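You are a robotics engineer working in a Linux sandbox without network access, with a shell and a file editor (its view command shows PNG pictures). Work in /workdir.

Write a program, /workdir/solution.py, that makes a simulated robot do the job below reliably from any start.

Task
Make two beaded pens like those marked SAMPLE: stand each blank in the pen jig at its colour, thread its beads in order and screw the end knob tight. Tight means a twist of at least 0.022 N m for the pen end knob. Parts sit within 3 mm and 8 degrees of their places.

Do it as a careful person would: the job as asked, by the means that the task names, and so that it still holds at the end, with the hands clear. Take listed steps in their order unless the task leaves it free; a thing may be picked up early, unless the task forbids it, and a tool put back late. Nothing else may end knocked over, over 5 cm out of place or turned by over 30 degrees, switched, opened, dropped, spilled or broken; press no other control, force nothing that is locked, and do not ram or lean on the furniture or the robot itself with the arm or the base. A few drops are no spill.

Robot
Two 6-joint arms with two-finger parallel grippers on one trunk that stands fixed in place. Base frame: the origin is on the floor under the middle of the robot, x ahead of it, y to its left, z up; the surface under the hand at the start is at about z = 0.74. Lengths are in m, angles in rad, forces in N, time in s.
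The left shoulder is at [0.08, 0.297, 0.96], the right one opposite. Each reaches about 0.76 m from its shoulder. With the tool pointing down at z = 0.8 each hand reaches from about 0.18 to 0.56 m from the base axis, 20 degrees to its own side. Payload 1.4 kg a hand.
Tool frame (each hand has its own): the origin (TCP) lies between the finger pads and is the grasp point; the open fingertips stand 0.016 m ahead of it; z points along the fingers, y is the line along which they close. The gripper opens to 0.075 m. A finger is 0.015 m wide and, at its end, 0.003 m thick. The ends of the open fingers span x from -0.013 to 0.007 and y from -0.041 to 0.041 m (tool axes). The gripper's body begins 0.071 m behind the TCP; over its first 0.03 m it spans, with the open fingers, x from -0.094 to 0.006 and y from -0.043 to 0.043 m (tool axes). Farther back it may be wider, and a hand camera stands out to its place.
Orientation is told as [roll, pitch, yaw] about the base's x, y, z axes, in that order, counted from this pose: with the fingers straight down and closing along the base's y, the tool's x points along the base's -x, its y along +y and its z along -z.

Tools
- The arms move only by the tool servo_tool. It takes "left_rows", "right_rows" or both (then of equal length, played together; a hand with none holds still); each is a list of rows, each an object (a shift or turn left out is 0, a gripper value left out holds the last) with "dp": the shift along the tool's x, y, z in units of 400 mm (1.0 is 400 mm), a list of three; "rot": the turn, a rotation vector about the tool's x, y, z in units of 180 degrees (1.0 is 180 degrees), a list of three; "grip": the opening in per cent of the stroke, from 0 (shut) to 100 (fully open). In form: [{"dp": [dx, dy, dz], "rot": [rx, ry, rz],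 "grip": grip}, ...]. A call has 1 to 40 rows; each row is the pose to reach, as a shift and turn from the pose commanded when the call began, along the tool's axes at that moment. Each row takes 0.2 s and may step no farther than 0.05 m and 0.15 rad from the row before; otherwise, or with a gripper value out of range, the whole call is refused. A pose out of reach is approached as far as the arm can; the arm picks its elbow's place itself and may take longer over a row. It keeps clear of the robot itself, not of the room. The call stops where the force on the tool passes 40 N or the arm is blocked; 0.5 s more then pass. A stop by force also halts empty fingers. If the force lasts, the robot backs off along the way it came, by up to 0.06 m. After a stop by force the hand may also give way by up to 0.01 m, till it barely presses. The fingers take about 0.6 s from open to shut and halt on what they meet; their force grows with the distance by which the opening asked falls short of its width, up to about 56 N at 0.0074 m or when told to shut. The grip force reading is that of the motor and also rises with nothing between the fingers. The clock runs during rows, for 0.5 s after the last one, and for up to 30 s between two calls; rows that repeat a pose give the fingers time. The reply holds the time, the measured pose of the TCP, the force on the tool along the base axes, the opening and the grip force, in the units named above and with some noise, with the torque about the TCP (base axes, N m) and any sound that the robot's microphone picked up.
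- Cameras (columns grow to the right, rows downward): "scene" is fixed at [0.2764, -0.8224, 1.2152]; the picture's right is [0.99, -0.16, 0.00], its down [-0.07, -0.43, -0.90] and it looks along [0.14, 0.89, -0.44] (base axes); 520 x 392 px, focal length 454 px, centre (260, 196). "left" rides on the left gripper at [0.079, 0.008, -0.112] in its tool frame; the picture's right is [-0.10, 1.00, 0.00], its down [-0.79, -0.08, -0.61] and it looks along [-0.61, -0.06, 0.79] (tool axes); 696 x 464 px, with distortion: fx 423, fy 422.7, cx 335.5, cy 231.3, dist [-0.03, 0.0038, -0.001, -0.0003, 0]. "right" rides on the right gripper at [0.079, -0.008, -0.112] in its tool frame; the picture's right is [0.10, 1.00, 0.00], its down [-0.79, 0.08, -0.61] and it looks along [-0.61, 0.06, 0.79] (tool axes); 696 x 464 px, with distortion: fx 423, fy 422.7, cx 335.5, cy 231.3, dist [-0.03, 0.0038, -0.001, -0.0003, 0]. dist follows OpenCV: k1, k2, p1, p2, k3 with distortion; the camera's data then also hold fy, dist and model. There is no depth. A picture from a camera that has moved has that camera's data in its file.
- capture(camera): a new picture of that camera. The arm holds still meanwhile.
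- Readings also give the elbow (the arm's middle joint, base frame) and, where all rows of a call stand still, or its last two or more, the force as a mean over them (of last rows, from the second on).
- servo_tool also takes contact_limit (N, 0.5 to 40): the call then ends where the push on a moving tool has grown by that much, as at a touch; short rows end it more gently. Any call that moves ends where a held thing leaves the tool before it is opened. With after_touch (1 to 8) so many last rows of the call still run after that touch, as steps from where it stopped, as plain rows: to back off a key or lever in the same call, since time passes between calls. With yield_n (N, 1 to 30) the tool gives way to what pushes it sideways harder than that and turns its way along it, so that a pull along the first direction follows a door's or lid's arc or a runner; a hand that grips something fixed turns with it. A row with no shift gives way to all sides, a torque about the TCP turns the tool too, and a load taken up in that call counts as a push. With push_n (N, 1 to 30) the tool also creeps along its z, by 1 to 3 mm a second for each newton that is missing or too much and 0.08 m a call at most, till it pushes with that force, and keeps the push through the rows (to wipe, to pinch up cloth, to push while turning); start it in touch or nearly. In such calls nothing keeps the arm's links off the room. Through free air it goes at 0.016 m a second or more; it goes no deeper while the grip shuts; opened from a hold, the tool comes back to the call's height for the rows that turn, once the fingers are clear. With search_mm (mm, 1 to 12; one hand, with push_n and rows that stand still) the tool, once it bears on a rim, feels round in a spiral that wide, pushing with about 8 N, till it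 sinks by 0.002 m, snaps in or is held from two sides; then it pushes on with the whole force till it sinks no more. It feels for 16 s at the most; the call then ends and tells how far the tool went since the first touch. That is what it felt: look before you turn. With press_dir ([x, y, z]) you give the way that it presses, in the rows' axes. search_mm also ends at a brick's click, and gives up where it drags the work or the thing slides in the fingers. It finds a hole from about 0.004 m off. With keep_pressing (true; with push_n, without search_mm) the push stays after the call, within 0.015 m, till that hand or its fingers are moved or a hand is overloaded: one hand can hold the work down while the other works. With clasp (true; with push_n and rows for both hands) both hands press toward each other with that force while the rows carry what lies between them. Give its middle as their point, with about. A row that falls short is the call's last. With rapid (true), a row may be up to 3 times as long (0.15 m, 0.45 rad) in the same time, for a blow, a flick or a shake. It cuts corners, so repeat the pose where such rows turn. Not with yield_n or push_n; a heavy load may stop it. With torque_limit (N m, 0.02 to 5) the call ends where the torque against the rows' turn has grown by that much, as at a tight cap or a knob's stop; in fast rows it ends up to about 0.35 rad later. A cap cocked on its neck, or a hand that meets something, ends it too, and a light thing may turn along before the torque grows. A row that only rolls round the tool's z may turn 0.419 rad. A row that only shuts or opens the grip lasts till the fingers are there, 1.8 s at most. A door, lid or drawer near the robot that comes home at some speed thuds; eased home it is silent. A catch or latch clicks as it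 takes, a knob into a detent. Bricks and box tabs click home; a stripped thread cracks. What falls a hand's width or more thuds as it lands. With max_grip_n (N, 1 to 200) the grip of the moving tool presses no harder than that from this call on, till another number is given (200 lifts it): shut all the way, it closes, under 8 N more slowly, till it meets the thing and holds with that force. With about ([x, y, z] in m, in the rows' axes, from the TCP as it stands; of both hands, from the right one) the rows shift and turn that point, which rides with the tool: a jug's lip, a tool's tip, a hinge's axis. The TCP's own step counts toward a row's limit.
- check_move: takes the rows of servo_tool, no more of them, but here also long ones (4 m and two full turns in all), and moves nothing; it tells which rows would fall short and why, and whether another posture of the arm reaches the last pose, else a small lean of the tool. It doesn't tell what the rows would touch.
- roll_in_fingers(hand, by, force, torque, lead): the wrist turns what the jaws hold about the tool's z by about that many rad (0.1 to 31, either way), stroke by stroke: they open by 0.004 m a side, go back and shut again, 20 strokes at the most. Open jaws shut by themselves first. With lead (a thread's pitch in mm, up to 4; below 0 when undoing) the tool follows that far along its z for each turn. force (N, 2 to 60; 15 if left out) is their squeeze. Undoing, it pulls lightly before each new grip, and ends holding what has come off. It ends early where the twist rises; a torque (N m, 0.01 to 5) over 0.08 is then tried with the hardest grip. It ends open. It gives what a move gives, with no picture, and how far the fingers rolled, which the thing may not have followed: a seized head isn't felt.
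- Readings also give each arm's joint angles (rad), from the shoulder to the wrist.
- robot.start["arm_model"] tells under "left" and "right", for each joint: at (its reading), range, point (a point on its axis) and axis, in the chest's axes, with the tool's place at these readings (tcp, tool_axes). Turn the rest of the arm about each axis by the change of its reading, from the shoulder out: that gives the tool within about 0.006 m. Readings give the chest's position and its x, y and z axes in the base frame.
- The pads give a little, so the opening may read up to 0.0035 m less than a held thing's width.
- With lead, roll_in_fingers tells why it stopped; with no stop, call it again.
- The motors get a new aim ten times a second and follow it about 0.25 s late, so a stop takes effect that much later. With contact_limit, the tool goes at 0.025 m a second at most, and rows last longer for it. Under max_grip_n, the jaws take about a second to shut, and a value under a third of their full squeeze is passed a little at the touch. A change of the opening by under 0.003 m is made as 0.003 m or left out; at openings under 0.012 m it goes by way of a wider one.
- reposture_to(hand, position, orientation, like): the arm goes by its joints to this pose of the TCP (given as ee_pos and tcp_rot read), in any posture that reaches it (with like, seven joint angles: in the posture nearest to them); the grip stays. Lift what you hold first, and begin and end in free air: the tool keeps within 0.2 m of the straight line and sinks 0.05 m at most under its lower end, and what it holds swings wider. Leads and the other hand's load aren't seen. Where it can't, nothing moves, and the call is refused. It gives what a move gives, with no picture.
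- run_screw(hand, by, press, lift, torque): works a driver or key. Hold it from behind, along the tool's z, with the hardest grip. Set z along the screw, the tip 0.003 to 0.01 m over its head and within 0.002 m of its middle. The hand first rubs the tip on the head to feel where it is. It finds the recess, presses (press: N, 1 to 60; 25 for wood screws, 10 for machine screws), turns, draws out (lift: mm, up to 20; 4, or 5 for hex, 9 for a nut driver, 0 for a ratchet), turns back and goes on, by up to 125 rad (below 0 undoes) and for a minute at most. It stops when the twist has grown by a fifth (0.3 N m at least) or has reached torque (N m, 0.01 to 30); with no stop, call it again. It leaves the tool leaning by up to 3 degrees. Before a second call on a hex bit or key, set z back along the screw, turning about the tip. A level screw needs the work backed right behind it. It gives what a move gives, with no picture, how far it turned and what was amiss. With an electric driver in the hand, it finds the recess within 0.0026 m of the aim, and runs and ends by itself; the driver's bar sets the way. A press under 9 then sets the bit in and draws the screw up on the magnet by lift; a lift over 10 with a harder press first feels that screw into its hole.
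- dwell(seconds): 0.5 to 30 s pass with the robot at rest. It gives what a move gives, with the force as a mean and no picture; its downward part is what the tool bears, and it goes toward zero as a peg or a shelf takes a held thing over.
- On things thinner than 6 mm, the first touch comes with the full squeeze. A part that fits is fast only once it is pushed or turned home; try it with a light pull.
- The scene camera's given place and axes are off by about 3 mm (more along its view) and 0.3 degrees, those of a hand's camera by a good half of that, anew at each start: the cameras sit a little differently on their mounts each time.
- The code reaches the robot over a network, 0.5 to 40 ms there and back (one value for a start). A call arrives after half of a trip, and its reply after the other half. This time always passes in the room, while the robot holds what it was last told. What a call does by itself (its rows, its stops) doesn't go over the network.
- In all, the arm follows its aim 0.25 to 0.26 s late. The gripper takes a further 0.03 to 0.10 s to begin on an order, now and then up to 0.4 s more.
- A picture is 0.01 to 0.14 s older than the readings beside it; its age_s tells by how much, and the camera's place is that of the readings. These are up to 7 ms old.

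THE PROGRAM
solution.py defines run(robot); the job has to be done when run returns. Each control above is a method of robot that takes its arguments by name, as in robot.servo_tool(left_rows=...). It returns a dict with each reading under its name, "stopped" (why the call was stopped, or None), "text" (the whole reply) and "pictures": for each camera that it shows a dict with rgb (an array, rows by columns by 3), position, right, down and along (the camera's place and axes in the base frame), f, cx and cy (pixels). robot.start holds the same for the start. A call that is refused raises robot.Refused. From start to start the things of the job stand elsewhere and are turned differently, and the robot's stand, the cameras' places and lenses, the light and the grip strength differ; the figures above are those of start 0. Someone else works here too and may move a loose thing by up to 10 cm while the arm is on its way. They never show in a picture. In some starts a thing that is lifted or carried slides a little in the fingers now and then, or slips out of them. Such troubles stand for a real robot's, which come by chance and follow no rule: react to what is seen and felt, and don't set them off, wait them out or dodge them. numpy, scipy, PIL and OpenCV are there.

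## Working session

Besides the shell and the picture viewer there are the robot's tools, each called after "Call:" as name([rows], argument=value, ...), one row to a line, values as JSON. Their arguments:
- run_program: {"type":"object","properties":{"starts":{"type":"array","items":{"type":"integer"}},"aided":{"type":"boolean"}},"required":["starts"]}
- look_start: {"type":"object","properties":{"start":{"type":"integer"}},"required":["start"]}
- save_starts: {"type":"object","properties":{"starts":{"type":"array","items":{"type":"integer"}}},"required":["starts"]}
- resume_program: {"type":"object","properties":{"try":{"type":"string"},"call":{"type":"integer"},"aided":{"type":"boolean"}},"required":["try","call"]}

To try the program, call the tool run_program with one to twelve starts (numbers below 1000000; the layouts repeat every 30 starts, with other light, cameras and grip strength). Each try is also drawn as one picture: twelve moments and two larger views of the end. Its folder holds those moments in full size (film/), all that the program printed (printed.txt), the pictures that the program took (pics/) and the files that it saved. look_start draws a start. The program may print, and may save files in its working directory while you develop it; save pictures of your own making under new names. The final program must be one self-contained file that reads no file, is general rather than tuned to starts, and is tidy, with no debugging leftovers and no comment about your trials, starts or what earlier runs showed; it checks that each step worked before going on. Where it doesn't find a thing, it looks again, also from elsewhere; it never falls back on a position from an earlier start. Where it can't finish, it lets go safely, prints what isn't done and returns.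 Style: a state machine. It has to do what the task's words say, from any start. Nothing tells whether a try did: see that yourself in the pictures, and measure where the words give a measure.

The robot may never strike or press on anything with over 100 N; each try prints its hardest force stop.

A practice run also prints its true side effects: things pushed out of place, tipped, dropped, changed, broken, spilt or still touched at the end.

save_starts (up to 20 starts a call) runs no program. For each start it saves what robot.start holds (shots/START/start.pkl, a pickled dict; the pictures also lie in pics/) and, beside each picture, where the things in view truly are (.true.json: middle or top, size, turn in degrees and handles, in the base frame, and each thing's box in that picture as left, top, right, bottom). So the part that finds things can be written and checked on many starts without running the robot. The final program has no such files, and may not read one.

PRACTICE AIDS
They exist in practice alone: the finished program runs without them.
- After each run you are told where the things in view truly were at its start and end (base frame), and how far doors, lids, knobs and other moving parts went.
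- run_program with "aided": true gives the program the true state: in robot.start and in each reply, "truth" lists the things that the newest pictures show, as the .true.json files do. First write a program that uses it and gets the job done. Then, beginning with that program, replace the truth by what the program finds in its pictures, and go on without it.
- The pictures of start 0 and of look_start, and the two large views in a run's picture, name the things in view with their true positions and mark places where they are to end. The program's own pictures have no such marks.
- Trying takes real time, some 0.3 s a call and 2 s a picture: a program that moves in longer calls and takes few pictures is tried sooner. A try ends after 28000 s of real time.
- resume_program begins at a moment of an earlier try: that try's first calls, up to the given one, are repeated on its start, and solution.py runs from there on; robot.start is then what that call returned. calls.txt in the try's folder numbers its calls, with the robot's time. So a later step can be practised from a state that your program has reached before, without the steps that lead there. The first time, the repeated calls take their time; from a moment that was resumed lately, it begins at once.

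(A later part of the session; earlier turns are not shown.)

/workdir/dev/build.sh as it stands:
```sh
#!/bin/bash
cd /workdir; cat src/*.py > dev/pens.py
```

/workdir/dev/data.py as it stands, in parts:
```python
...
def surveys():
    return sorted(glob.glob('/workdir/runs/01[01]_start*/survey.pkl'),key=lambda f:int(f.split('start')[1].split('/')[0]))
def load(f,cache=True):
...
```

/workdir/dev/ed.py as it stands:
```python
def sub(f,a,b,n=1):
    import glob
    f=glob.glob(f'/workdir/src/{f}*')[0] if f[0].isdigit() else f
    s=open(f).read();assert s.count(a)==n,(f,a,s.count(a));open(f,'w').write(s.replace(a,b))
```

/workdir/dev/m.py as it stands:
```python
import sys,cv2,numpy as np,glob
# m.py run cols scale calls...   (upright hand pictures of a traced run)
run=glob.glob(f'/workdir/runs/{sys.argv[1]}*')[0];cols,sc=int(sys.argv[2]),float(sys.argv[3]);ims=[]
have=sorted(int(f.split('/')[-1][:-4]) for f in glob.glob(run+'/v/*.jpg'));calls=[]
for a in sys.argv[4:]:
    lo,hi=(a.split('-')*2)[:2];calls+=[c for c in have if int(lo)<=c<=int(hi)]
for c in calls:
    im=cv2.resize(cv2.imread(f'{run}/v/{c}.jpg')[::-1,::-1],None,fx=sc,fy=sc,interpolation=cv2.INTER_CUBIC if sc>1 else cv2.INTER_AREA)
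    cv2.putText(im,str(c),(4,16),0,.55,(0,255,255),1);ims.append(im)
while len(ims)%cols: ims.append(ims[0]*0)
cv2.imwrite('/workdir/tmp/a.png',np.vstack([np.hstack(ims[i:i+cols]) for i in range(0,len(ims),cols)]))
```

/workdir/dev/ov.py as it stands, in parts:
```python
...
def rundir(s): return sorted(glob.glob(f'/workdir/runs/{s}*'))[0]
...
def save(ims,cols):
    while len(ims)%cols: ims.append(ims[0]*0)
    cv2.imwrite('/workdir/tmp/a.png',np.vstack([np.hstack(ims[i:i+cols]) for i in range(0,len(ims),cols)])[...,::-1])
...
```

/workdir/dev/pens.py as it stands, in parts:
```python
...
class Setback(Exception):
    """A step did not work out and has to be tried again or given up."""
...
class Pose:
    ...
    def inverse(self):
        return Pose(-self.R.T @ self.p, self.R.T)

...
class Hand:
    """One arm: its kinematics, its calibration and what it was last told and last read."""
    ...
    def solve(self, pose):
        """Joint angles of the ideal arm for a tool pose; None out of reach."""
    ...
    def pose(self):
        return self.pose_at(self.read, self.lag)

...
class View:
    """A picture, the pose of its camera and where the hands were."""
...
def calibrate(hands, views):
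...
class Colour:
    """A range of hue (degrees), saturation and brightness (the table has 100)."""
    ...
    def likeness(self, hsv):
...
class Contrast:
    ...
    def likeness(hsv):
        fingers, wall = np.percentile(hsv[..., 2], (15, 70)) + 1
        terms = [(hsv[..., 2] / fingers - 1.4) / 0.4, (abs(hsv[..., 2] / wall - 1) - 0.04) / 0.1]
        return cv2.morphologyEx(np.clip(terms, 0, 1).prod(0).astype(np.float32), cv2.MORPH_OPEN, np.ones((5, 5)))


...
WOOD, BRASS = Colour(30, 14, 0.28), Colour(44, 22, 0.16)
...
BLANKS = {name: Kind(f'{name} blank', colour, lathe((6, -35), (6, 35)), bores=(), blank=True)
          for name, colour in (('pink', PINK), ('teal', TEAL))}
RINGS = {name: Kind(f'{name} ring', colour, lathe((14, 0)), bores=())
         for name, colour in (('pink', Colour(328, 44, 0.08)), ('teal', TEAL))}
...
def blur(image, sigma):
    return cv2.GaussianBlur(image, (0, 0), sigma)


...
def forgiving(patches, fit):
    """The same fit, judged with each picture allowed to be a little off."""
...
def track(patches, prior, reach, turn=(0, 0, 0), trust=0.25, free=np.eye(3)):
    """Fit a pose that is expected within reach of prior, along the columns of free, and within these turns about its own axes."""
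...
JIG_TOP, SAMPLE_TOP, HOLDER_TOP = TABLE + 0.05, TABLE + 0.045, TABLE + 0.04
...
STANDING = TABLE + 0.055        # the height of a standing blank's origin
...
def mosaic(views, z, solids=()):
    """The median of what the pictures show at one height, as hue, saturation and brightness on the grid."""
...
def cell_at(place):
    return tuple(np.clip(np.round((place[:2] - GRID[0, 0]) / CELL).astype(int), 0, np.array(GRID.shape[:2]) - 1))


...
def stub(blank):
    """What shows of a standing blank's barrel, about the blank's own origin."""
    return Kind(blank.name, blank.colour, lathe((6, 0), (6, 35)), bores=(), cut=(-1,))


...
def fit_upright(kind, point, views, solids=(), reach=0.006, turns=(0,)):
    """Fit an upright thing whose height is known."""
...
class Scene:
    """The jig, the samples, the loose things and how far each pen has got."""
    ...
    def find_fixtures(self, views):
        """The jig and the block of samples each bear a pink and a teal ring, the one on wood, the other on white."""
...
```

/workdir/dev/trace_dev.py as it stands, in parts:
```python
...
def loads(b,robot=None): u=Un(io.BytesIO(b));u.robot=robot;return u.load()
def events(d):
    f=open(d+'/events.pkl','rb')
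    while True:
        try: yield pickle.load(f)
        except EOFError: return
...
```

```bash
cd /workdir && grep -h -E "follow_held" /dev/null; for r in 028_start3 028_start4 028_start7 028_start9; do grep follow_held runs/$r/log.txt | awk -v r=$r '{t=$0; match(t,/tilt[0-9.]+/); a=substr(t,RSTART+4,RLENGTH-4)+0; match(t,/ T[0-9]+/); b=substr(t,RSTART+2,RLENGTH-2)+0; if(b>90)b=180-b; if(a>3||b>3) print r,t}' | cut -c1-120; done; rm -f tmp/a.png; python dev/ov.py 5 follow_loose,follow_held,find_marks 028_start3:90-105 028_start7:201 028_start7:455
```

```text
028_start3    100 follow_held n1 q1.58 seen0.65 loc[11.8  0.4 22. ] tilt5.6 e[-2.  -0.1 -1.6] T1
028_start3    105 follow_held n2 q1.65 seen0.65 loc[11.6  0.3 22.2] tilt2.0 e[-4.1 -0.6 -1.8] T6
028_start4    195 follow_held n1 q2.04 seen0.52 loc[ 2.   0.2 11.7] tilt8.6 e[ 2.4 -0.5 -1.8] T1
028_start4    201 follow_held n2 q2.08 seen0.51 loc[ 2.1  0.1 11.7] tilt0.2 e[ 3.4 -0.5 -1.6] T8
028_start4    207 follow_held n2 q1.88 seen0.52 loc[ 2.   0.1 11.8] tilt0.2 e[ 2.7 -1.6 -1.5] T8
028_start4    217 follow_held n2 q1.96 seen0.52 loc[ 2.1  0.1 11.7] tilt0.2 e[ 4.1 -0.3 -1.1] T8
028_start4    220 follow_held n2 q2.11 seen0.51 loc[ 2.1  0.1 11.7] tilt0.1 e[ 3.4 -0.4 -1.8] T8
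028_start4    312 follow_held n1 q1.73 seen0.63 loc[ 4.9 -0.3 11.5] tilt7.4 e[-1.4 -3.2 -1.9] T1
028_start4    317 follow_held n2 q2.00 seen0.61 loc[ 3.7 -0.1 12.4] tilt11.5 e[-0.5 -2.7  0.7] T8
028_start7    201 follow_held n2 q1.78 seen0.61 loc[ 2.6 -0.1  9.3] tilt7.7 e[ 1.1  0.4 -0.1] T1
028_start7    206 follow_held n2 q1.97 seen0.60 loc[ 2.7 -0.1  9.4] tilt0.3 e[-10.4   3.8   3. ] T8
028_start7    213 follow_held n2 q1.99 seen0.60 loc[ 2.7 -0.1  9.4] tilt0.2 e[-10.5   3.4   2.7] T8
028_start7    216 follow_held n2 q1.92 seen0.60 loc[ 2.6 -0.   9.5] tilt0.2 e[-7.8  4.1  2.6] T8
028_start7    455 follow_held n2 q2.05 seen0.55 loc[4.9 0.3 8.6] tilt9.3 e[ 3.6 -1.3  0.4] T1
028_start7    460 follow_held n2 q1.99 seen0.54 loc[4.9 0.2 8.6] tilt0.1 e[ 2.3 -1.4 -0.8] T10
028_start7    470 follow_held n2 q1.96 seen0.55 loc[5.  0.4 8.6] tilt0.2 e[ 2.3 -1.   0. ] T9
028_start7    473 follow_held n2 q1.86 seen0.55 loc[5.  0.2 8.5] tilt1.8 e[ 2.3 -0.8 -0.5] T11
028_start7    477 follow_held n2 q1.97 seen0.54 loc[5.  0.3 8.6] tilt0.1 e[ 2.1 -0.7 -0.2] T9
028_start7    481 follow_held n2 q2.02 seen0.54 loc[5.1 0.3 8.4] tilt0.2 e[ 2.2 -1.4 -0.7] T9
028_start7    484 follow_held n2 q1.98 seen0.55 loc[5.1 0.2 8.3] tilt0.2 e[ 1.9 -1.5 -0.6] T9
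028_start7    540 follow_held n1 q1.53 seen0.54 loc[-0.1 -0.1 10.2] tilt12.9 e[-0.6 -1.8  1.1] T1
028_start9    431 follow_held n1 q2.24 seen0.54 loc[ 2.5  0.1 11.7] tilt7.8 e[ 1.1  1.4 -0.2] T1
028_start9    437 follow_held n2 q2.06 seen0.55 loc[ 3.7 -0.2  9.7] tilt0.1 e[ 4.5  1.4 -0.8] T7
028_start9    441 follow_held n2 q1.93 seen0.53 loc[ 4.2 -0.3  8.7] tilt0.1 e[ 1.6  1.3 -0.2] T7
028_start9    444 follow_held n2 q1.83 seen0.54 loc[ 4.5 -0.3  8.4] tilt0.1 e[ 0.9 -0.  -0.3] T7
```

View /workdir/tmp/a.png

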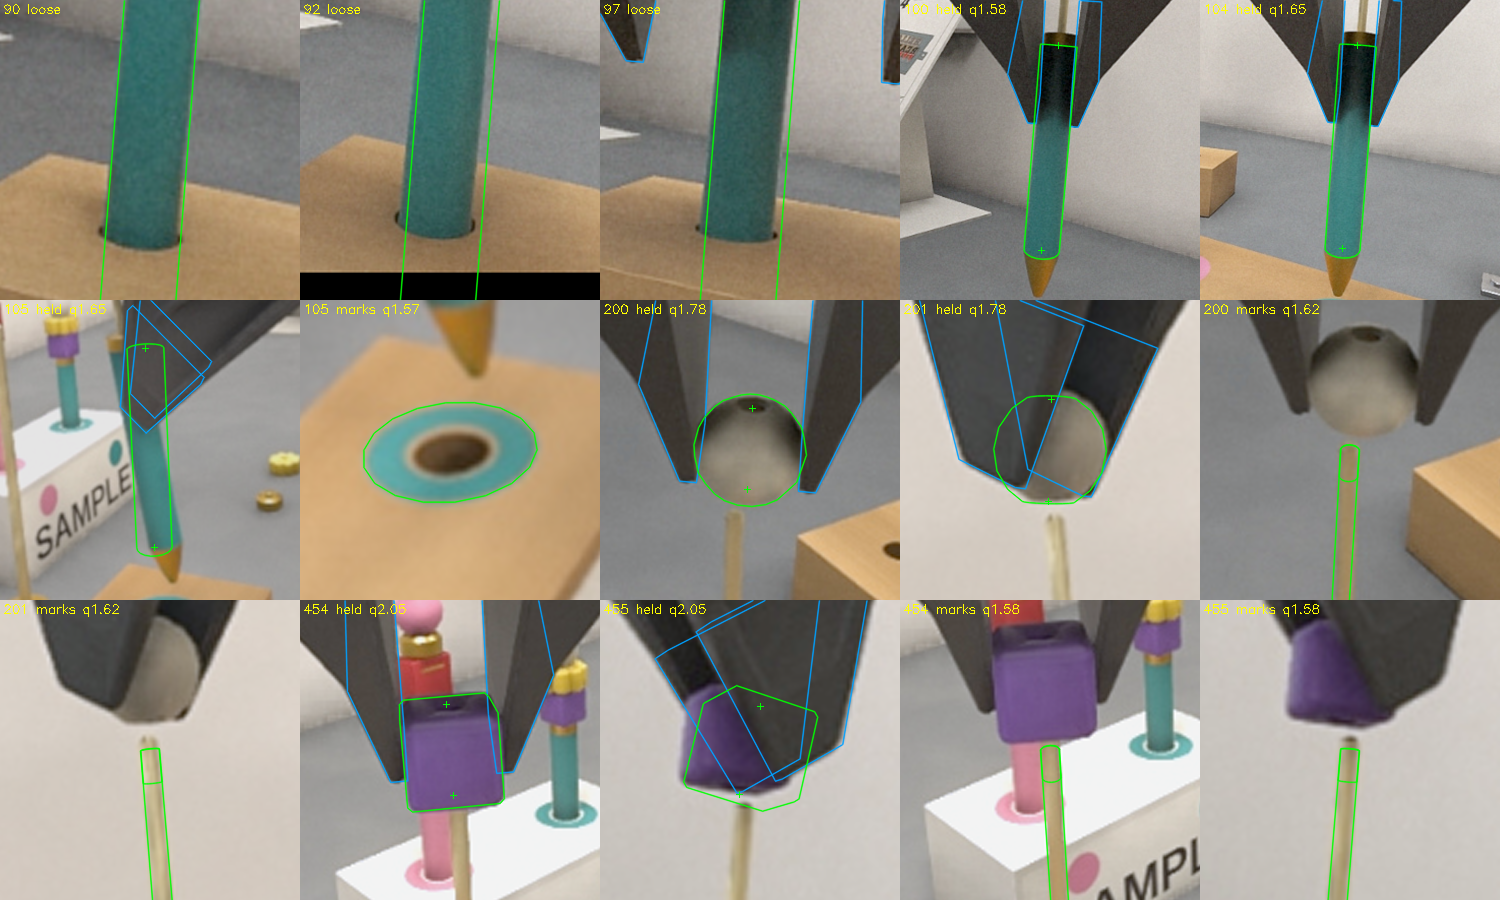

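```bash
cd /workdir && cat dev/data.py | head -40; cat dev/tscene.py | head -50; ls runs/028_start9/ck | sort -n | head -8; ls runs/028_start4/ck | sort -n | sed -n '20,50p' | tr '\n' ' '
```

```text
import sys,pickle,glob,os;sys.path.insert(0,'/workdir/dev')
from pens import *
np.set_printoptions(precision=2,suppress=True,linewidth=200)
def surveys():
    return sorted(glob.glob('/workdir/runs/01[01]_start*/survey.pkl'),key=lambda f:int(f.split('start')[1].split('/')[0]))
def load(f,cache=True):
    c=f.replace('survey.pkl','calib.pkl')
    views,truth=pickle.load(open(f,'rb'))
    hands=[Hand(n,np.array([0,0,.96])) for n in('left','right')]
    if cache and os.path.exists(c):
        for h,(m,o,t) in zip(hands,pickle.load(open(c,'rb'))): h.mount,h.offsets,h.shift=m,o,t
    else:
        for h in hands: fit_mount(h,[v for v in views if v.name==h.name])
        for v in views:v.place(hands)
        fit_offsets(hands,views);pickle.dump([(h.mount,h.offsets,h.shift) for h in hands],open(c,'wb'))
    for v in views:v.place(hands)
    for h in hands: fit_gain(h,[v for v in views if v.name==h.name])
    for v in views:v.place(hands);v.bal=v.balanced()
    return hands,views,truth
def num(f): return int(f.split('start')[1].split('/')[0])
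def sheet(ims,cols,out,sc=1):
    ims=[cv2.resize(i,None,fx=sc,fy=sc,interpolation=cv2.INTER_AREA if sc<1 else cv2.INTER_CUBIC) if sc!=1 else i for i in ims]
    ims=[np.dstack([i]*3) if i.ndim==2 else i for i in ims]
    H=max(i.shape[0] for i in ims);W=max(i.shape[1] for i in ims)
    ims=[cv2.copyMakeBorder(np.uint8(np.clip(i,0,255)),0,H-i.shape[0]+1,0,W-i.shape[1]+1,0) for i in ims]
    while len(ims)%cols: ims.append(ims[0]*0)
    cv2.imwrite(out,np.vstack([np.hstack(ims[i:i+cols]) for i in range(0,len(ims),cols)])[...,::-1])
def crop(v,c,mm=.022,n=110,im=None):
    p=v.project(np.array(c));s=v.scale(np.array(c))*mm
    g=np.stack(np.meshgrid(np.linspace(1,-1,n),np.linspace(1,-1,n)),-1)*s+p
    return cv2.remap(v.bal*1.15 if im is None else im,g.astype(np.float32),None,cv2.INTER_CUBIC)

def kind_of(name):
    return KNOB if 'knob' in name else next((k for k in BEADS if k.name in name),None)
def overlay(patch,pose,n=160):
    im=cv2.resize(np.uint8(np.clip(patch.rgb*1.2*(.6+.4*patch.area[...,1:2]),0,255)),(n,n),interpolation=cv2.INTER_CUBIC);s=n/patch.rgb.shape[0]
    c=patch.frame.local(pose.p[None]);A=(patch.frame.R.T@pose.R)[None];m,r,_=patch.outline(c,A)
    for p in (m+r)[0]:
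        x,y=np.int32((p+.5)*s)
        if 0<=x<n and 0<=y<n: im[y,x]=(0,255,0)
import sys;sys.path.insert(0,'/workdir/dev')
from data import *
import time
def draw(sc,low):
    im=np.uint8(np.clip(cv2.cvtColor(low,cv2.COLOR_HSV2RGB)*1.2,0,255));im=cv2.resize(im,None,fx=2,fy=2)
    def S(ss,col):
        for s in ss:
            c=(s.corners[:,:2]-GRID[0,0])/CELL*2+.5;cv2.polylines(im,[cv2.convexHull(np.int32(np.round(c[:,::-1])))],True,col,1)
    S(sc.fixtures+sc.holder+sc.boards,(0,255,255));S(sc.clutter,(255,0,0));S([s for p in sc.parts for s in p.solids],(0,255,0))
    return im[::-1,::-1]
def check(sc,truth):
    out=[];used=set()
    for t in truth:
        k=kind_of(t['name']) or next((b for n,b in BLANKS.items() if n+' pen' in t['name']),None);c=np.array(t['centre'])
        if 'board' in t['name']:
            d=min([norm(np.array([b.x,b.y])-c[:2]) for b in sc.boards],default=1)
            if d>.004:out.append(f'BOARD {d*1e3:.0f}')
        if not k:continue
        if 'blank' in t['name']:c=c-.033*UP
        ps=[p for p in sc.parts if p.kind is k and norm(p.pose.p-c)<.01]
        if not ps: out.append(f'MISSING {k.name} {c}');continue
        p=ps[0];used.add(id(p));tilt=angle_between(p.axis,UP)/DEG;T=t['tilt']
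        if k is not KNOB:tilt=min(tilt,180-tilt);T=min(T,180-T)
        if norm(p.pose.p-c)>.004 or max(T,tilt)>3 or p.quality<(.75 if k is KNOB else .85 if k.blank else 1.15):out.append(f'{k.name[:5]} e={(p.pose.p-c)*1e3} tilt {tilt:.0f}/{T} q{p.quality:.2f}')
    out+=[f'X {p.kind.name[:4]} {p.pose.p[:2]} q{p.quality:.2f}' for p in sc.parts if id(p) not in used and (p.quality>1 or p.pose.p[1]<.33)]
    return out
if __name__=='__main__':
  ims=[]
  for f in surveys():
    if len(sys.argv)>1 and str(num(f)) not in sys.argv[1:]:continue
    hands,views,truth=load(f);sc=Scene();t0=time.time()
    try: sc.find_fixtures(views)
    except Setback as e: print(num(f),e);continue
    t1=time.time();rec={n:sc.read_sample(n,views) for n in BLANKS};t2=time.time();sc.find_loose(views);t3=time.time()
    print(num(f),[''.join(k.name[0] for k in r) for r in rec.values()],len(sc.boards),check(sc,truth))
    def plain(p): return (p.kind.name,p.pose,p.quality)
    parts=sc.parts;sc.parts=[];pickle.dump((sc,[plain(p) for p in parts]),open(f'/workdir/tmp/scene{num(f)}.pkl','wb'));sc.parts=parts
    ims.append(draw(sc,mosaic(views,RIM,sc.tall_solids())))
  sheet(ims,2,f'tmp/a{sys.argv[1]}.png',.7)
0_survey.pkl
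43_recover.pkl
43_survey.pkl
88_recover.pkl
88_survey.pkl
142_choose.pkl
142_inspect.pkl
146_pick.pkl
230_pick.pkl 242_thread.pkl 259_choose.pkl 259_inspect.pkl 264_pick.pkl 274_thread.pkl 295_choose.pkl 295_inspect.pkl 300_pick.pkl 312_thread.pkl 330_choose.pkl 330_inspect.pkl 335_pick.pkl 335_recover.pkl 341_survey.pkl 385_choose.pkl 385_inspect.pkl 390_pick.pkl 390_recover.pkl 396_survey.pkl 440_choose.pkl 440_inspect.pkl 445_pick.pkl 456_thread.pkl 483_choose.pkl 483_inspect.pkl 488_pick.pkl 498_thread.pkl 518_choose.pkl 518_inspect.pkl 523_pick.pkl 
```

```bash
cd /workdir && rm -f tmp/a.png && python dev/m.py 028_start9 5 0.45 13-41
```

```text
(no output)
```

View /workdir/tmp/a.png

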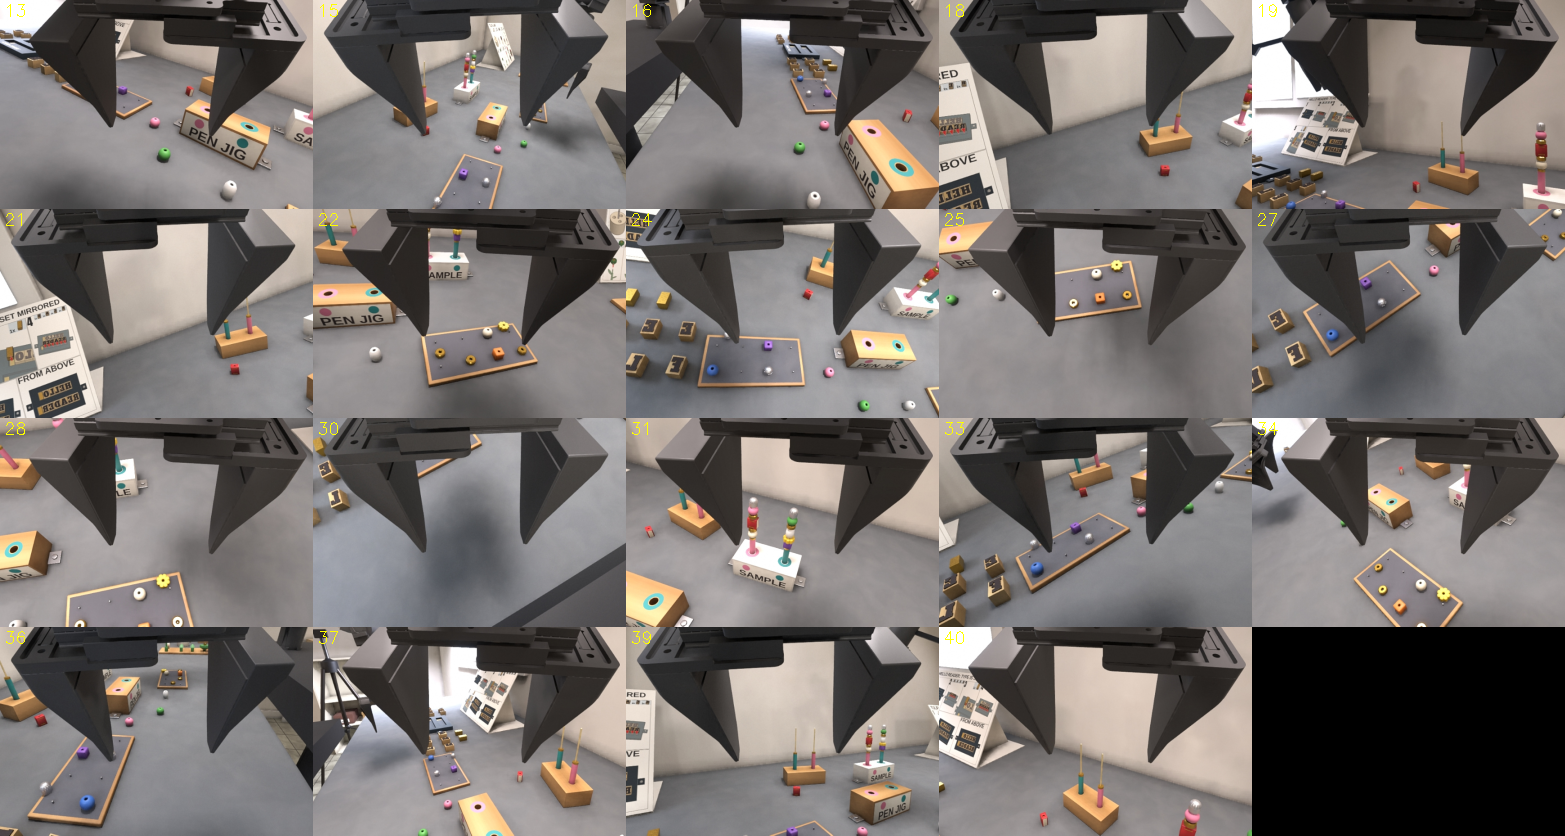

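```bash
cd /workdir && cat > dev/tfix.py <<'EOF'
from ov import *
import pens, data
def sets():
    for f in data.surveys(): yield str(data.num(f)),data.load(f)[1]
    for d in sorted(glob.glob('/workdir/runs/0[2-9]*/events.pkl')):
        if len(sys.argv)>1 and sys.argv[1] not in d: continue
        for c,st,name,b,r in events(d[:-11]):
            if name in('find_fixtures','find_loose'):
                (s,vs),k=loads(b)
                yield d.split('/')[-2]+':'+str(c),vs
                if name=='find_loose': break
if __name__=='__main__':
  f=pens.fit_upright;log=[]
  def g(kind,*a,**k):
    r=f(kind,*a,**k);log.append(f'{kind.name[0]}{kind.name[5]} {r.quality:.2f}');return r
  pens.fit_upright=g
  for tag,vs in sets():
    log.clear();sc=Scene()
    try: sc.find_fixtures(vs);t=np.array(list(sc.holes.values()))[:,:2].ravel()*1e3
    except Setback as e: t=e
    print(tag,log,t)
EOF
cd dev; python tfix.py 028
```

```text
0 ['pr 1.51', 'tr 1.39', 'pr 0.21', 'tr 0.21', 'pr 0.21', 'tr 0.13', 'pr 0.21', 'tr 0.20', 'pr 0.24', 'tr 0.21', 'pb 1.09', 'tb 1.22'] [496.73  -3.55 496.84 -74.31]
1 ['pr 1.60', 'tr 1.54', 'pr 1.60', 'tr 1.55', 'pr 1.60', 'tr 0.16', 'pr 1.60', 'tr 0.20', 'pb 1.29', 'tb 1.16'] [ 496.43  -55.39  497.24 -125.47]
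2 ['pr 1.57', 'tr 1.49', 'pr 1.57', 'tr 1.35', 'pr 0.24', 'tr 0.21', 'pr 0.22', 'tr 0.21', 'pb 1.29', 'tb 1.16'] [ 497.36  -54.52  497.83 -124.84]
5 ['pr 1.51', 'tr 1.33', 'pr 1.51', 'tr 1.19', 'pb 0.82', 'tb 0.82'] [ 497.77  -53.81  498.89 -124.14]
8 ['pr 1.57', 'tr 1.46', 'pr 1.57', 'tr 0.19', 'pb 1.13', 'tb 0.87'] [ 498.4   -56.4   497.95 -125.94]
10 ['pr 1.73', 'tr 1.46', 'pr 1.73', 'tr 0.17', 'pr 0.14', 'tr 0.24', 'pr 0.14', 'tr 0.20', 'pr 0.21', 'tr 0.24', 'pr 0.21', 'tr 0.20', 'pr 0.21', 'tr 0.20', 'pb 1.20', 'tb 1.24'] [496.66  -5.65 496.65 -75.87]
11 ['pr 1.71', 'tr 1.30', 'pr 1.71', 'tr 0.15', 'pr 1.71', 'tr 0.17', 'pr 0.23', 'tr 0.20', 'pr 0.21', 'tr 0.14', 'pr 0.17', 'tr 0.20', 'pr 0.17', 'tr 0.20', 'pb 1.05', 'tb 1.18'] [496.67  -5.12 496.56 -76.03]
16 ['pr 1.84', 'tr 1.48', 'pr 0.23', 'tr 0.27', 'pr 0.22', 'tr 0.15', 'pr 0.22', 'tr 0.27', 'pr 0.28', 'tr 0.15', 'pr 0.28', 'tr 0.27', 'pb 1.14', 'tb 1.23'] [497.21  -5.2  497.72 -75.63]
17 ['pr 1.67', 'tr 1.65', 'pb 1.33', 'tb 1.04'] [ 496.96 -106.92  497.04 -176.31]
18 ['pr 1.46', 'tr 1.32', 'pr 1.46', 'tr 1.14', 'pb 1.37', 'tb 1.03'] [ 496.47  -54.29  496.87 -124.18]
22 ['pr 1.76', 'tr 1.42', 'pr 1.76', 'tr 1.32', 'pb 1.02', 'tb 1.14'] [ 496.23  -54.85  498.05 -124.72]
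28 ['pr 1.75', 'tr 1.67', 'pb 1.40', 'tb 1.11'] [ 497.75 -105.83  498.02 -175.59]
028_start3:43 ['pr 1.85', 'tr 1.60', 'pr 1.85', 'tr 0.20', 'pb 1.20', 'tb 1.14'] [ 497.44 -104.56  497.47 -174.46]
028_start4:43 ['pr 1.68', 'tr 1.55', 'pr 0.17', 'tr 0.21', 'pr 0.17', 'tr 0.24', 'pr 0.17', 'tr 0.24', 'pb 1.08', 'tb 1.18'] [497.48  -5.64 497.5  -75.81]
028_start7:43 ['pr 1.84', 'tr 1.58', 'pr 1.84', 'tr 0.19', 'pr 1.84', 'tr 0.19', 'pr 1.84', 'tr 0.16', 'pr 0.29', 'tr 0.23', 'pr 0.29', 'tr 0.23', 'pr 0.10', 'tr 0.19', 'pr 0.10', 'tr 0.19', 'pb 1.04', 'tb 1.11'] [498.14  -6.1  499.33 -76.34]
028_start9:133 ['pr 1.47', 'tr 1.60', 'pr 1.47', 'tr 0.21', 'pr 0.12', 'tr 0.31', 'pr 0.27', 'tr 0.15', 'pr 0.27', 'tr 0.31', 'pb 1.15', 'tb 1.15'] [ 498.27 -104.38  497.64 -175.5 ]
```

```bash
cd /workdir && cat > dev/recon.py <<'EOF'
from ov import *
import json
def recon(run,lo,hi):
    hands=[Hand(n,np.array([0,0,.96])) for n in('left','right')];fs=[f for f in sorted(glob.glob(rundir(run)+'/pics/*_[lr]*.json')) if lo<=int(os.path.basename(f).split('_')[0])<=hi];views=[]
    for a,b in zip(fs[::2],fs[1::2]):
        ps=[]
        for f,h in zip((a,b),hands):
            p=json.load(open(f));p['rgb']=cv2.imread(f[:-4]+'png')[...,::-1].copy();ps.append(p)
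            R=Rotation.from_matrix(np.array([p[k] for k in('right','down','along')]).T).as_matrix()
            q=h.solve(Pose(np.array(p['position']),R)@h.mount.inverse())
            if h.read is not None: h.lag=float(np.clip(h.lag+(q[0]-h.read[0])/JOINT_PLAY[0],-1,1))
            h.read=q
        views+=[View(p,h.name,hands) for p,h in zip(ps,hands)]
    calibrate(hands,views);return hands,views
if __name__=='__main__':
  import pens
  f=pens.fit_upright;log=[]
  def g(kind,*a,**k):
    r=f(kind,*a,**k);log.append(f'{kind.name[0]}{kind.name[5]} {r.quality:.2f} {r.pose.p[:2]*1e3}');return r
  pens.fit_upright=g;ims=[]
  for lo,hi in((1,43),(44,88)):
    hands,vs=recon('028_start9',lo,hi);log.clear();print([h.offsets/DEG for h in hands])
    try: Scene().find_fixtures(vs)
    except Setback as e: print(e)
    print(log)
    top=mosaic(vs,(JIG_TOP+SAMPLE_TOP)/2);im=np.uint8(np.clip(cv2.cvtColor(top,cv2.COLOR_HSV2RGB),0,255))[110:310,130:330]
    ims+=[cv2.resize(i[::-1,::-1],None,fx=2.5,fy=2.5) for i in (im,np.uint8(255*np.dstack([k.colour.likeness(top) for k in RINGS.values()]+[WOOD.likeness(top)]))[110:310,130:330])]
  save(ims,2)
EOF
cd dev; rm -f ../tmp/a.png; python recon.py
```

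```text
[array([ 0.2,  0. , -0.1,  2.6, -0.1, -2.1]), array([-0.2, -0.1,  0.2, -2.8, -1.9, -1.7])]
the jig or the samples are not seen clearly
['pr 1.63 [ 496.4 -104.9]', 'tr 0.19 [ 513.1 -165.7]', 'pr 0.22 [ 705.  -106.8]', 'tr 0.21 [719.  -48.5]', 'pb 1.19 [ 648.3 -274.9]', 'tb 0.92 [ 647.5 -344.6]']Traceback (most recent call last):
  File "/workdir/dev/recon.py", line 22, in <module>
    hands,vs=recon('028_start9',lo,hi);log.clear();print([h.offsets/DEG for h in hands])
             ~~~~~^^^^^^^^^^^^^^^^^^^^
  File "/workdir/dev/recon.py", line 13, in recon
    views+=[View(p,h.name,hands) for p,h in zip(ps,hands)]
            ~~~~^^^^^^^^^^^^^^^^
  File "/workdir/dev/pens.py", line 374, in __init__
    self.arms = {h.name: (h.read.copy(), h.lag, h.gap) for h in hands}
                          ^^^^^^^^^^^
AttributeError: 'NoneType' object has no attribute 'copy'
```

View /workdir/tmp/a.png

```text
The path /workdir/tmp/a.png does not exist. Please provide a valid path.
```

```bash
cd /workdir/dev && sed -i 's/for lo,hi in((1,43),(44,88)):/for lo,hi in((1,43),):/' recon.py && python recon.py
```

```text
[array([ 0.2,  0. , -0.1,  2.6, -0.1, -2.1]), array([-0.2, -0.1,  0.2, -2.8, -1.9, -1.7])]
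the jig or the samples are not seen clearly
['pr 1.63 [ 496.4 -104.9]', 'tr 0.19 [ 513.1 -165.7]', 'pr 0.22 [ 705.  -106.8]', 'tr 0.21 [719.  -48.5]', 'pb 1.19 [ 648.3 -274.9]', 'tb 0.92 [ 647.5 -344.6]']
```

View /workdir/tmp/a.png

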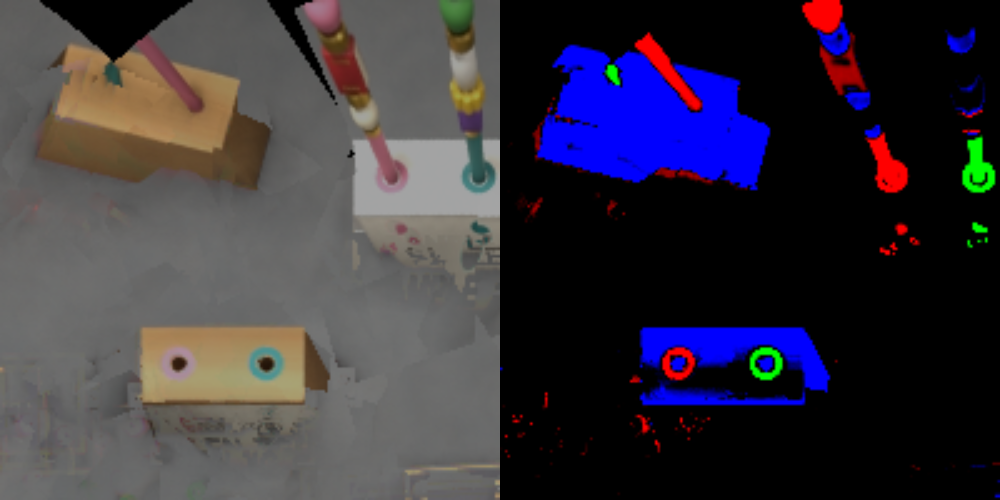

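```bash
cd /workdir && python - <<'EOF'
import sys;sys.path.insert(0,'dev')
from ed import sub
sub('60',"""        wood, white = (blur(colour.likeness(top), 3) for colour in (WOOD, Colour(0, 999, -1, 0.2, 130)))
        jigs = [[fit_upright(kind, np.r_[place, JIG_TOP], views) for kind, place in zip(RINGS.values(), pair)]
                for pair in pairs if wood[cell_at(np.mean(pair, 0))] > 0.5]
        samples = next((pair for pair in pairs if white[cell_at(np.mean(pair, 0))] > 0.3), None)
        if not jigs or samples is None:
            raise Setback('the jig or the samples are not in view')
        rings = max(jigs, key=lambda fits: min(fit.quality for fit in fits))
        pens = [fit_upright(stub(kind), np.r_[place, STANDING - JIG_TOP + SAMPLE_TOP], views, reach=0.012)
                for kind, place in zip(BLANKS.values(), samples)]
""","""        saturation = blur(top[..., 1], 3)
        jigs, samples = [], []
        for pair in pairs:
            if saturation[cell_at(np.mean(pair, 0))] > 0.17:
                jigs.append([fit_upright(kind, np.r_[place, JIG_TOP], views) for kind, place in zip(RINGS.values(), pair)])
            elif not samples:
                samples.append([fit_upright(stub(kind), np.r_[place, STANDING - JIG_TOP + SAMPLE_TOP], views, reach=0.012)
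                                for kind, place in zip(BLANKS.values(), pair)])
        if not jigs or not samples:
            raise Setback('the jig or the samples are not in view')
        rings, pens = (max(options, key=lambda fits: min(fit.quality for fit in fits)) for options in (jigs, samples))
""")
sub('60',"            elif not samples:\n","            else:\n")
sub('60',"return forgiving(patches, track(patches, Pose(point, np.eye(3)), 0.006, turns, 0.1)).quality > kind.least","return bool(forgiving(patches, track(patches, Pose(point, np.eye(3)), 0.006, turns, 0.1)).quality > kind.least)")
EOF
sh dev/build.sh; cd dev; python recon.py; python tfix.py 028 | cut -c1-260; cat tplan.py; ls ../shots | tr '\n' ' '; ls ../shots/0 ../shots/0/pics
```

```text
[array([ 0.2,  0. , -0.1,  2.6, -0.1, -2.1]), array([-0.2, -0.1,  0.2, -2.8, -1.9, -1.7])]
['pb 1.19 [ 648.3 -274.9]', 'tb 0.92 [ 647.5 -344.6]', 'pr 1.63 [ 496.4 -104.9]', 'tr 1.63 [ 497.  -174.4]', 'pr 1.63 [ 496.4 -104.9]', 'tr 0.19 [ 513.1 -165.7]', 'pr 1.63 [ 496.4 -104.9]', 'tr 0.22 [ 477.4 -169.5]', 'pr 0.22 [ 705.  -106.8]', 'tr 0.21 [719.  -48.5]']
0 ['pb 1.09', 'tb 1.22', 'pr 1.51', 'tr 1.39', 'pr 0.21', 'tr 0.21', 'pr 0.21', 'tr 0.13', 'pr 0.21', 'tr 0.20', 'pr 0.24', 'tr 0.21'] [496.73  -3.55 496.84 -74.31]
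1 ['pb 1.29', 'tb 1.16', 'pr 1.60', 'tr 1.54', 'pr 1.60', 'tr 1.55', 'pr 1.60', 'tr 0.16', 'pr 1.60', 'tr 0.20', 'pb 1.00', 'tb 1.16'] [ 496.43  -55.39  497.24 -125.47]
2 ['pr 1.57', 'tr 1.49', 'pr 1.57', 'tr 1.35', 'pb 1.29', 'tb 1.16', 'pb 1.30', 'tb 1.16', 'pr 0.24', 'tr 0.21', 'pr 0.22', 'tr 0.21'] [ 497.36  -54.52  497.83 -124.84]
5 ['pr 1.51', 'tr 1.33', 'pr 1.51', 'tr 1.19', 'pb 0.82', 'tb 0.82', 'pb 0.27', 'tb 0.82', 'pb 0.27', 'tb 0.11', 'pb 0.27', 'tb 0.41'] [ 497.77  -53.81  498.89 -124.14]
8 ['pb 1.13', 'tb 0.87', 'pb 1.13', 'tb 0.86', 'pr 1.57', 'tr 1.46', 'pr 1.57', 'tr 0.19', 'pb 1.13', 'tb 0.87'] [ 498.4   -56.4   497.95 -125.94]
10 ['pb 1.20', 'tb 1.24', 'pr 1.73', 'tr 1.46', 'pr 1.73', 'tr 0.17', 'pr 0.14', 'tr 0.24', 'pr 0.14', 'tr 0.20', 'pr 0.21', 'tr 0.24', 'pr 0.21', 'tr 0.20', 'pb 0.19', 'tb 1.24', 'pb 0.19', 'tb 0.21', 'pr 0.21', 'tr 0.24', 'pr 0.21', 'tr 0.20'] [496.66  -5.65
11 ['pr 1.71', 'tr 1.30', 'pr 1.71', 'tr 0.15', 'pr 1.71', 'tr 0.17', 'pb 1.05', 'tb 1.18', 'pb 1.05', 'tb 1.18', 'pr 0.23', 'tr 0.20', 'pr 0.21', 'tr 0.14', 'pr 0.17', 'tr 0.20', 'pr 0.17', 'tr 0.20'] [496.67  -5.12 496.56 -76.03]
16 ['pb 1.14', 'tb 1.23', 'pr 1.84', 'tr 1.48', 'pr 0.23', 'tr 0.27', 'pr 0.22', 'tr 0.15', 'pr 0.22', 'tr 0.27', 'pr 0.28', 'tr 0.15', 'pr 0.28', 'tr 0.27'] [497.21  -5.2  497.72 -75.63]
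17 ['pb 1.33', 'tb 1.04', 'pb 1.33', 'tb 1.08', 'pr 1.67', 'tr 1.65', 'pr 1.67', 'tr 0.19', 'pb 0.96', 'tb 1.04', 'pb 0.72', 'tb 1.04'] [ 496.96 -106.92  497.04 -176.31]
18 ['pr 1.46', 'tr 1.32', 'pr 1.46', 'tr 1.14', 'pb 1.37', 'tb 1.03', 'pr 0.26', 'tr 1.14'] [ 496.47  -54.29  496.87 -124.18]
22 ['pb 1.02', 'tb 1.14', 'pr 1.76', 'tr 1.42', 'pr 1.76', 'tr 1.32'] [ 496.23  -54.85  498.05 -124.72]
28 ['pb 1.40', 'tb 1.11', 'pb 1.40', 'tb 0.09', 'pr 1.75', 'tr 1.67', 'pb 0.75', 'tb 1.11'] [ 497.75 -105.83  498.02 -175.59]
028_start3:43 ['pb 1.20', 'tb 1.14', 'pr 1.85', 'tr 1.60', 'pr 1.85', 'tr 0.20', 'pb 1.20', 'tb 1.14'] [ 497.44 -104.56  497.47 -174.46]
028_start4:43 ['pr 1.68', 'tr 1.55', 'pb 1.08', 'tb 1.18', 'pr 0.17', 'tr 0.21', 'pr 0.17', 'tr 0.24', 'pr 0.17', 'tr 0.24', 'pb 0.14', 'tb 1.18', 'pb 0.14', 'tb 0.44', 'pb 0.14', 'tb 0.85', 'pb 0.14', 'tb 0.71'] [497.48  -5.64 497.5  -75.81]
028_start7:43 ['pb 1.04', 'tb 1.11', 'pb 1.04', 'tb 1.11', 'pr 1.84', 'tr 1.58', 'pr 1.84', 'tr 0.19', 'pr 1.84', 'tr 0.19', 'pr 1.84', 'tr 0.16', 'pr 0.29', 'tr 0.23', 'pr 0.29', 'tr 0.23', 'pr 0.10', 'tr 0.19', 'pr 0.10', 'tr 0.19'] [498.14  -6.1  499.33 -76
028_start9:133 ['pb 1.15', 'tb 1.15', 'pr 1.47', 'tr 1.60', 'pr 1.47', 'tr 0.21', 'pr 0.12', 'tr 0.15', 'pr 0.12', 'tr 0.15', 'pr 0.12', 'tr 0.31', 'pr 0.27', 'tr 0.15', 'pr 0.27', 'tr 0.31', 'pb 0.15', 'tb 1.15', 'pb 0.15', 'tb 0.11'] [ 498.27 -104.38  497.64
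import sys;sys.path.insert(0,'/workdir/dev')
from data import *
import time
KINDS={k.name:k for k in BEADS+[KNOB]+list(BLANKS.values())}
REC={'pink':['cream ball','gold spacer','red book','gold spacer','pink ball','end knob'],'teal':['purple cube','yellow daisy','white barrel','gold spacer','green ball','end knob']}
class R:
    def __init__(s): s.hands=[Hand(n,np.array([0,0,.96])) for n in('left','right')]
    def other(s,h): return s.hands[1] if h is s.hands[0] else s.hands[0]
def desc(g):
    if g is None: return 'NONE'
    def yp(R): return f'{heading(ahead(R))/DEG:.0f}/{math.atan2(R[:,2]@ahead(R),-R[2,2])/DEG:.0f}'
    return f'{g.hand.name[0]}{yp(g.pose.R)} g{(g.gap-g.width)*1e3:.0f} z{g.pose.apply(GRIP)[2]*1e3:.0f}>'+('RELAY' if g.delivery is None else yp(g.delivery))
if __name__=='__main__':
  for n in sys.argv[1:]:
    sc,parts=pickle.load(open(f'/workdir/tmp/scene{n}.pkl','rb'));sc.parts=[Part(KINDS[k],p,q) for k,p,q in parts];rig=R();pl=Planner(rig,sc);out=[];t0=time.time()
    for name,k in [(n_,n_+' blank') for n_ in BLANKS]+[(n_,k) for n_ in REC for k in REC[n_]]:
        c=[p for p in sc.parts if p.kind.name==k]
        if not c: out.append(k+' missing');continue
        p=max(c,key=lambda p:p.quality);g=pl.grasp(p,name);out.append(k.split()[0][:4]+':'+desc(g));sc.parts.remove(p)
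        if 'blank' in k: sc.pens[name]=[]
        else: sc.pens[name].append(p.kind)
        if k=='end knob':
            w,sl,a,b,h=pl.screwing(name);out.append(f'[{w.name[0]} p{sl/DEG:.0f} {a/DEG:.0f}..{b/DEG:.0f} hold {heading(ahead(h.R))/DEG:.0f}]')
    print(n,'y%.2f'%sc.holes['pink'][1],'t%.0f'%(time.time()-t0),' | '.join(out))
0 1 10 11 12 13 14 15 16 17 18 19 2 20 21 22 23 24 25 26 27 28 29 3 4 5 6 7 8 9 ../shots/0:
pics
start.pkl

../shots/0/pics:
000_left.json
000_left.png
000_left.true.json
000_right.json
000_right.png
000_right.true.json
000_scene.json
000_scene.png
000_scene.true.json
```

```bash
cd /workdir && python - <<'EOF'
import json,glob
for n in (4,18):
    T={}
    for f in glob.glob(f'shots/{n}/pics/*.true.json'):
        d=json.load(open(f));d=d if isinstance(d,list) else d.get('things',d)
        for t in d: T[(t['name'],tuple(t.get('centre',t.get('top',[0]))))]=t
    print(n,[ (k[0][:16]) for k in T])
for k,t in T.items():
    if any(w in k[0] for w in('jig','sample','SAMPLE','holder','board','barrel')): print({a:b for a,b in t.items() if a!='box'})
EOF
```

```text
4 ['pink pen blank', 'cream ball bead', 'gold spacer bead', 'red book bead', 'gold spacer bead', 'pink ball bead', 'teal pen blank', 'purple cube bead', 'yellow daisy bea', 'white barrel bea', 'gold spacer bead', 'green ball bead', 'pen end knob', 'pen end knob', 'blue ball bead', 'bead board']
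18 ['pink pen blank', 'cream ball bead', 'gold spacer bead', 'red book bead', 'gold spacer bead', 'pink ball bead', 'teal pen blank', 'purple cube bead', 'yellow daisy bea', 'white barrel bea', 'gold spacer bead', 'green ball bead', 'pen end knob', 'pen end knob', 'blue ball bead', 'bead board']
{'name': 'white barrel bead', 'centre': [0.46, -0.145, 0.747], 'size': [0.015, 0.015, 0.021], 'yaw': 156.0, 'tilt': 85, 'foot_top_z': [0.738, 0.757]}
{'name': 'bead board', 'centre': [0.432, 0.16, 0.746], 'size': [0.18, 0.095, 0.012], 'yaw': -98.0, 'tilt': 0, 'foot_top_z': [0.74, 0.752]}
```

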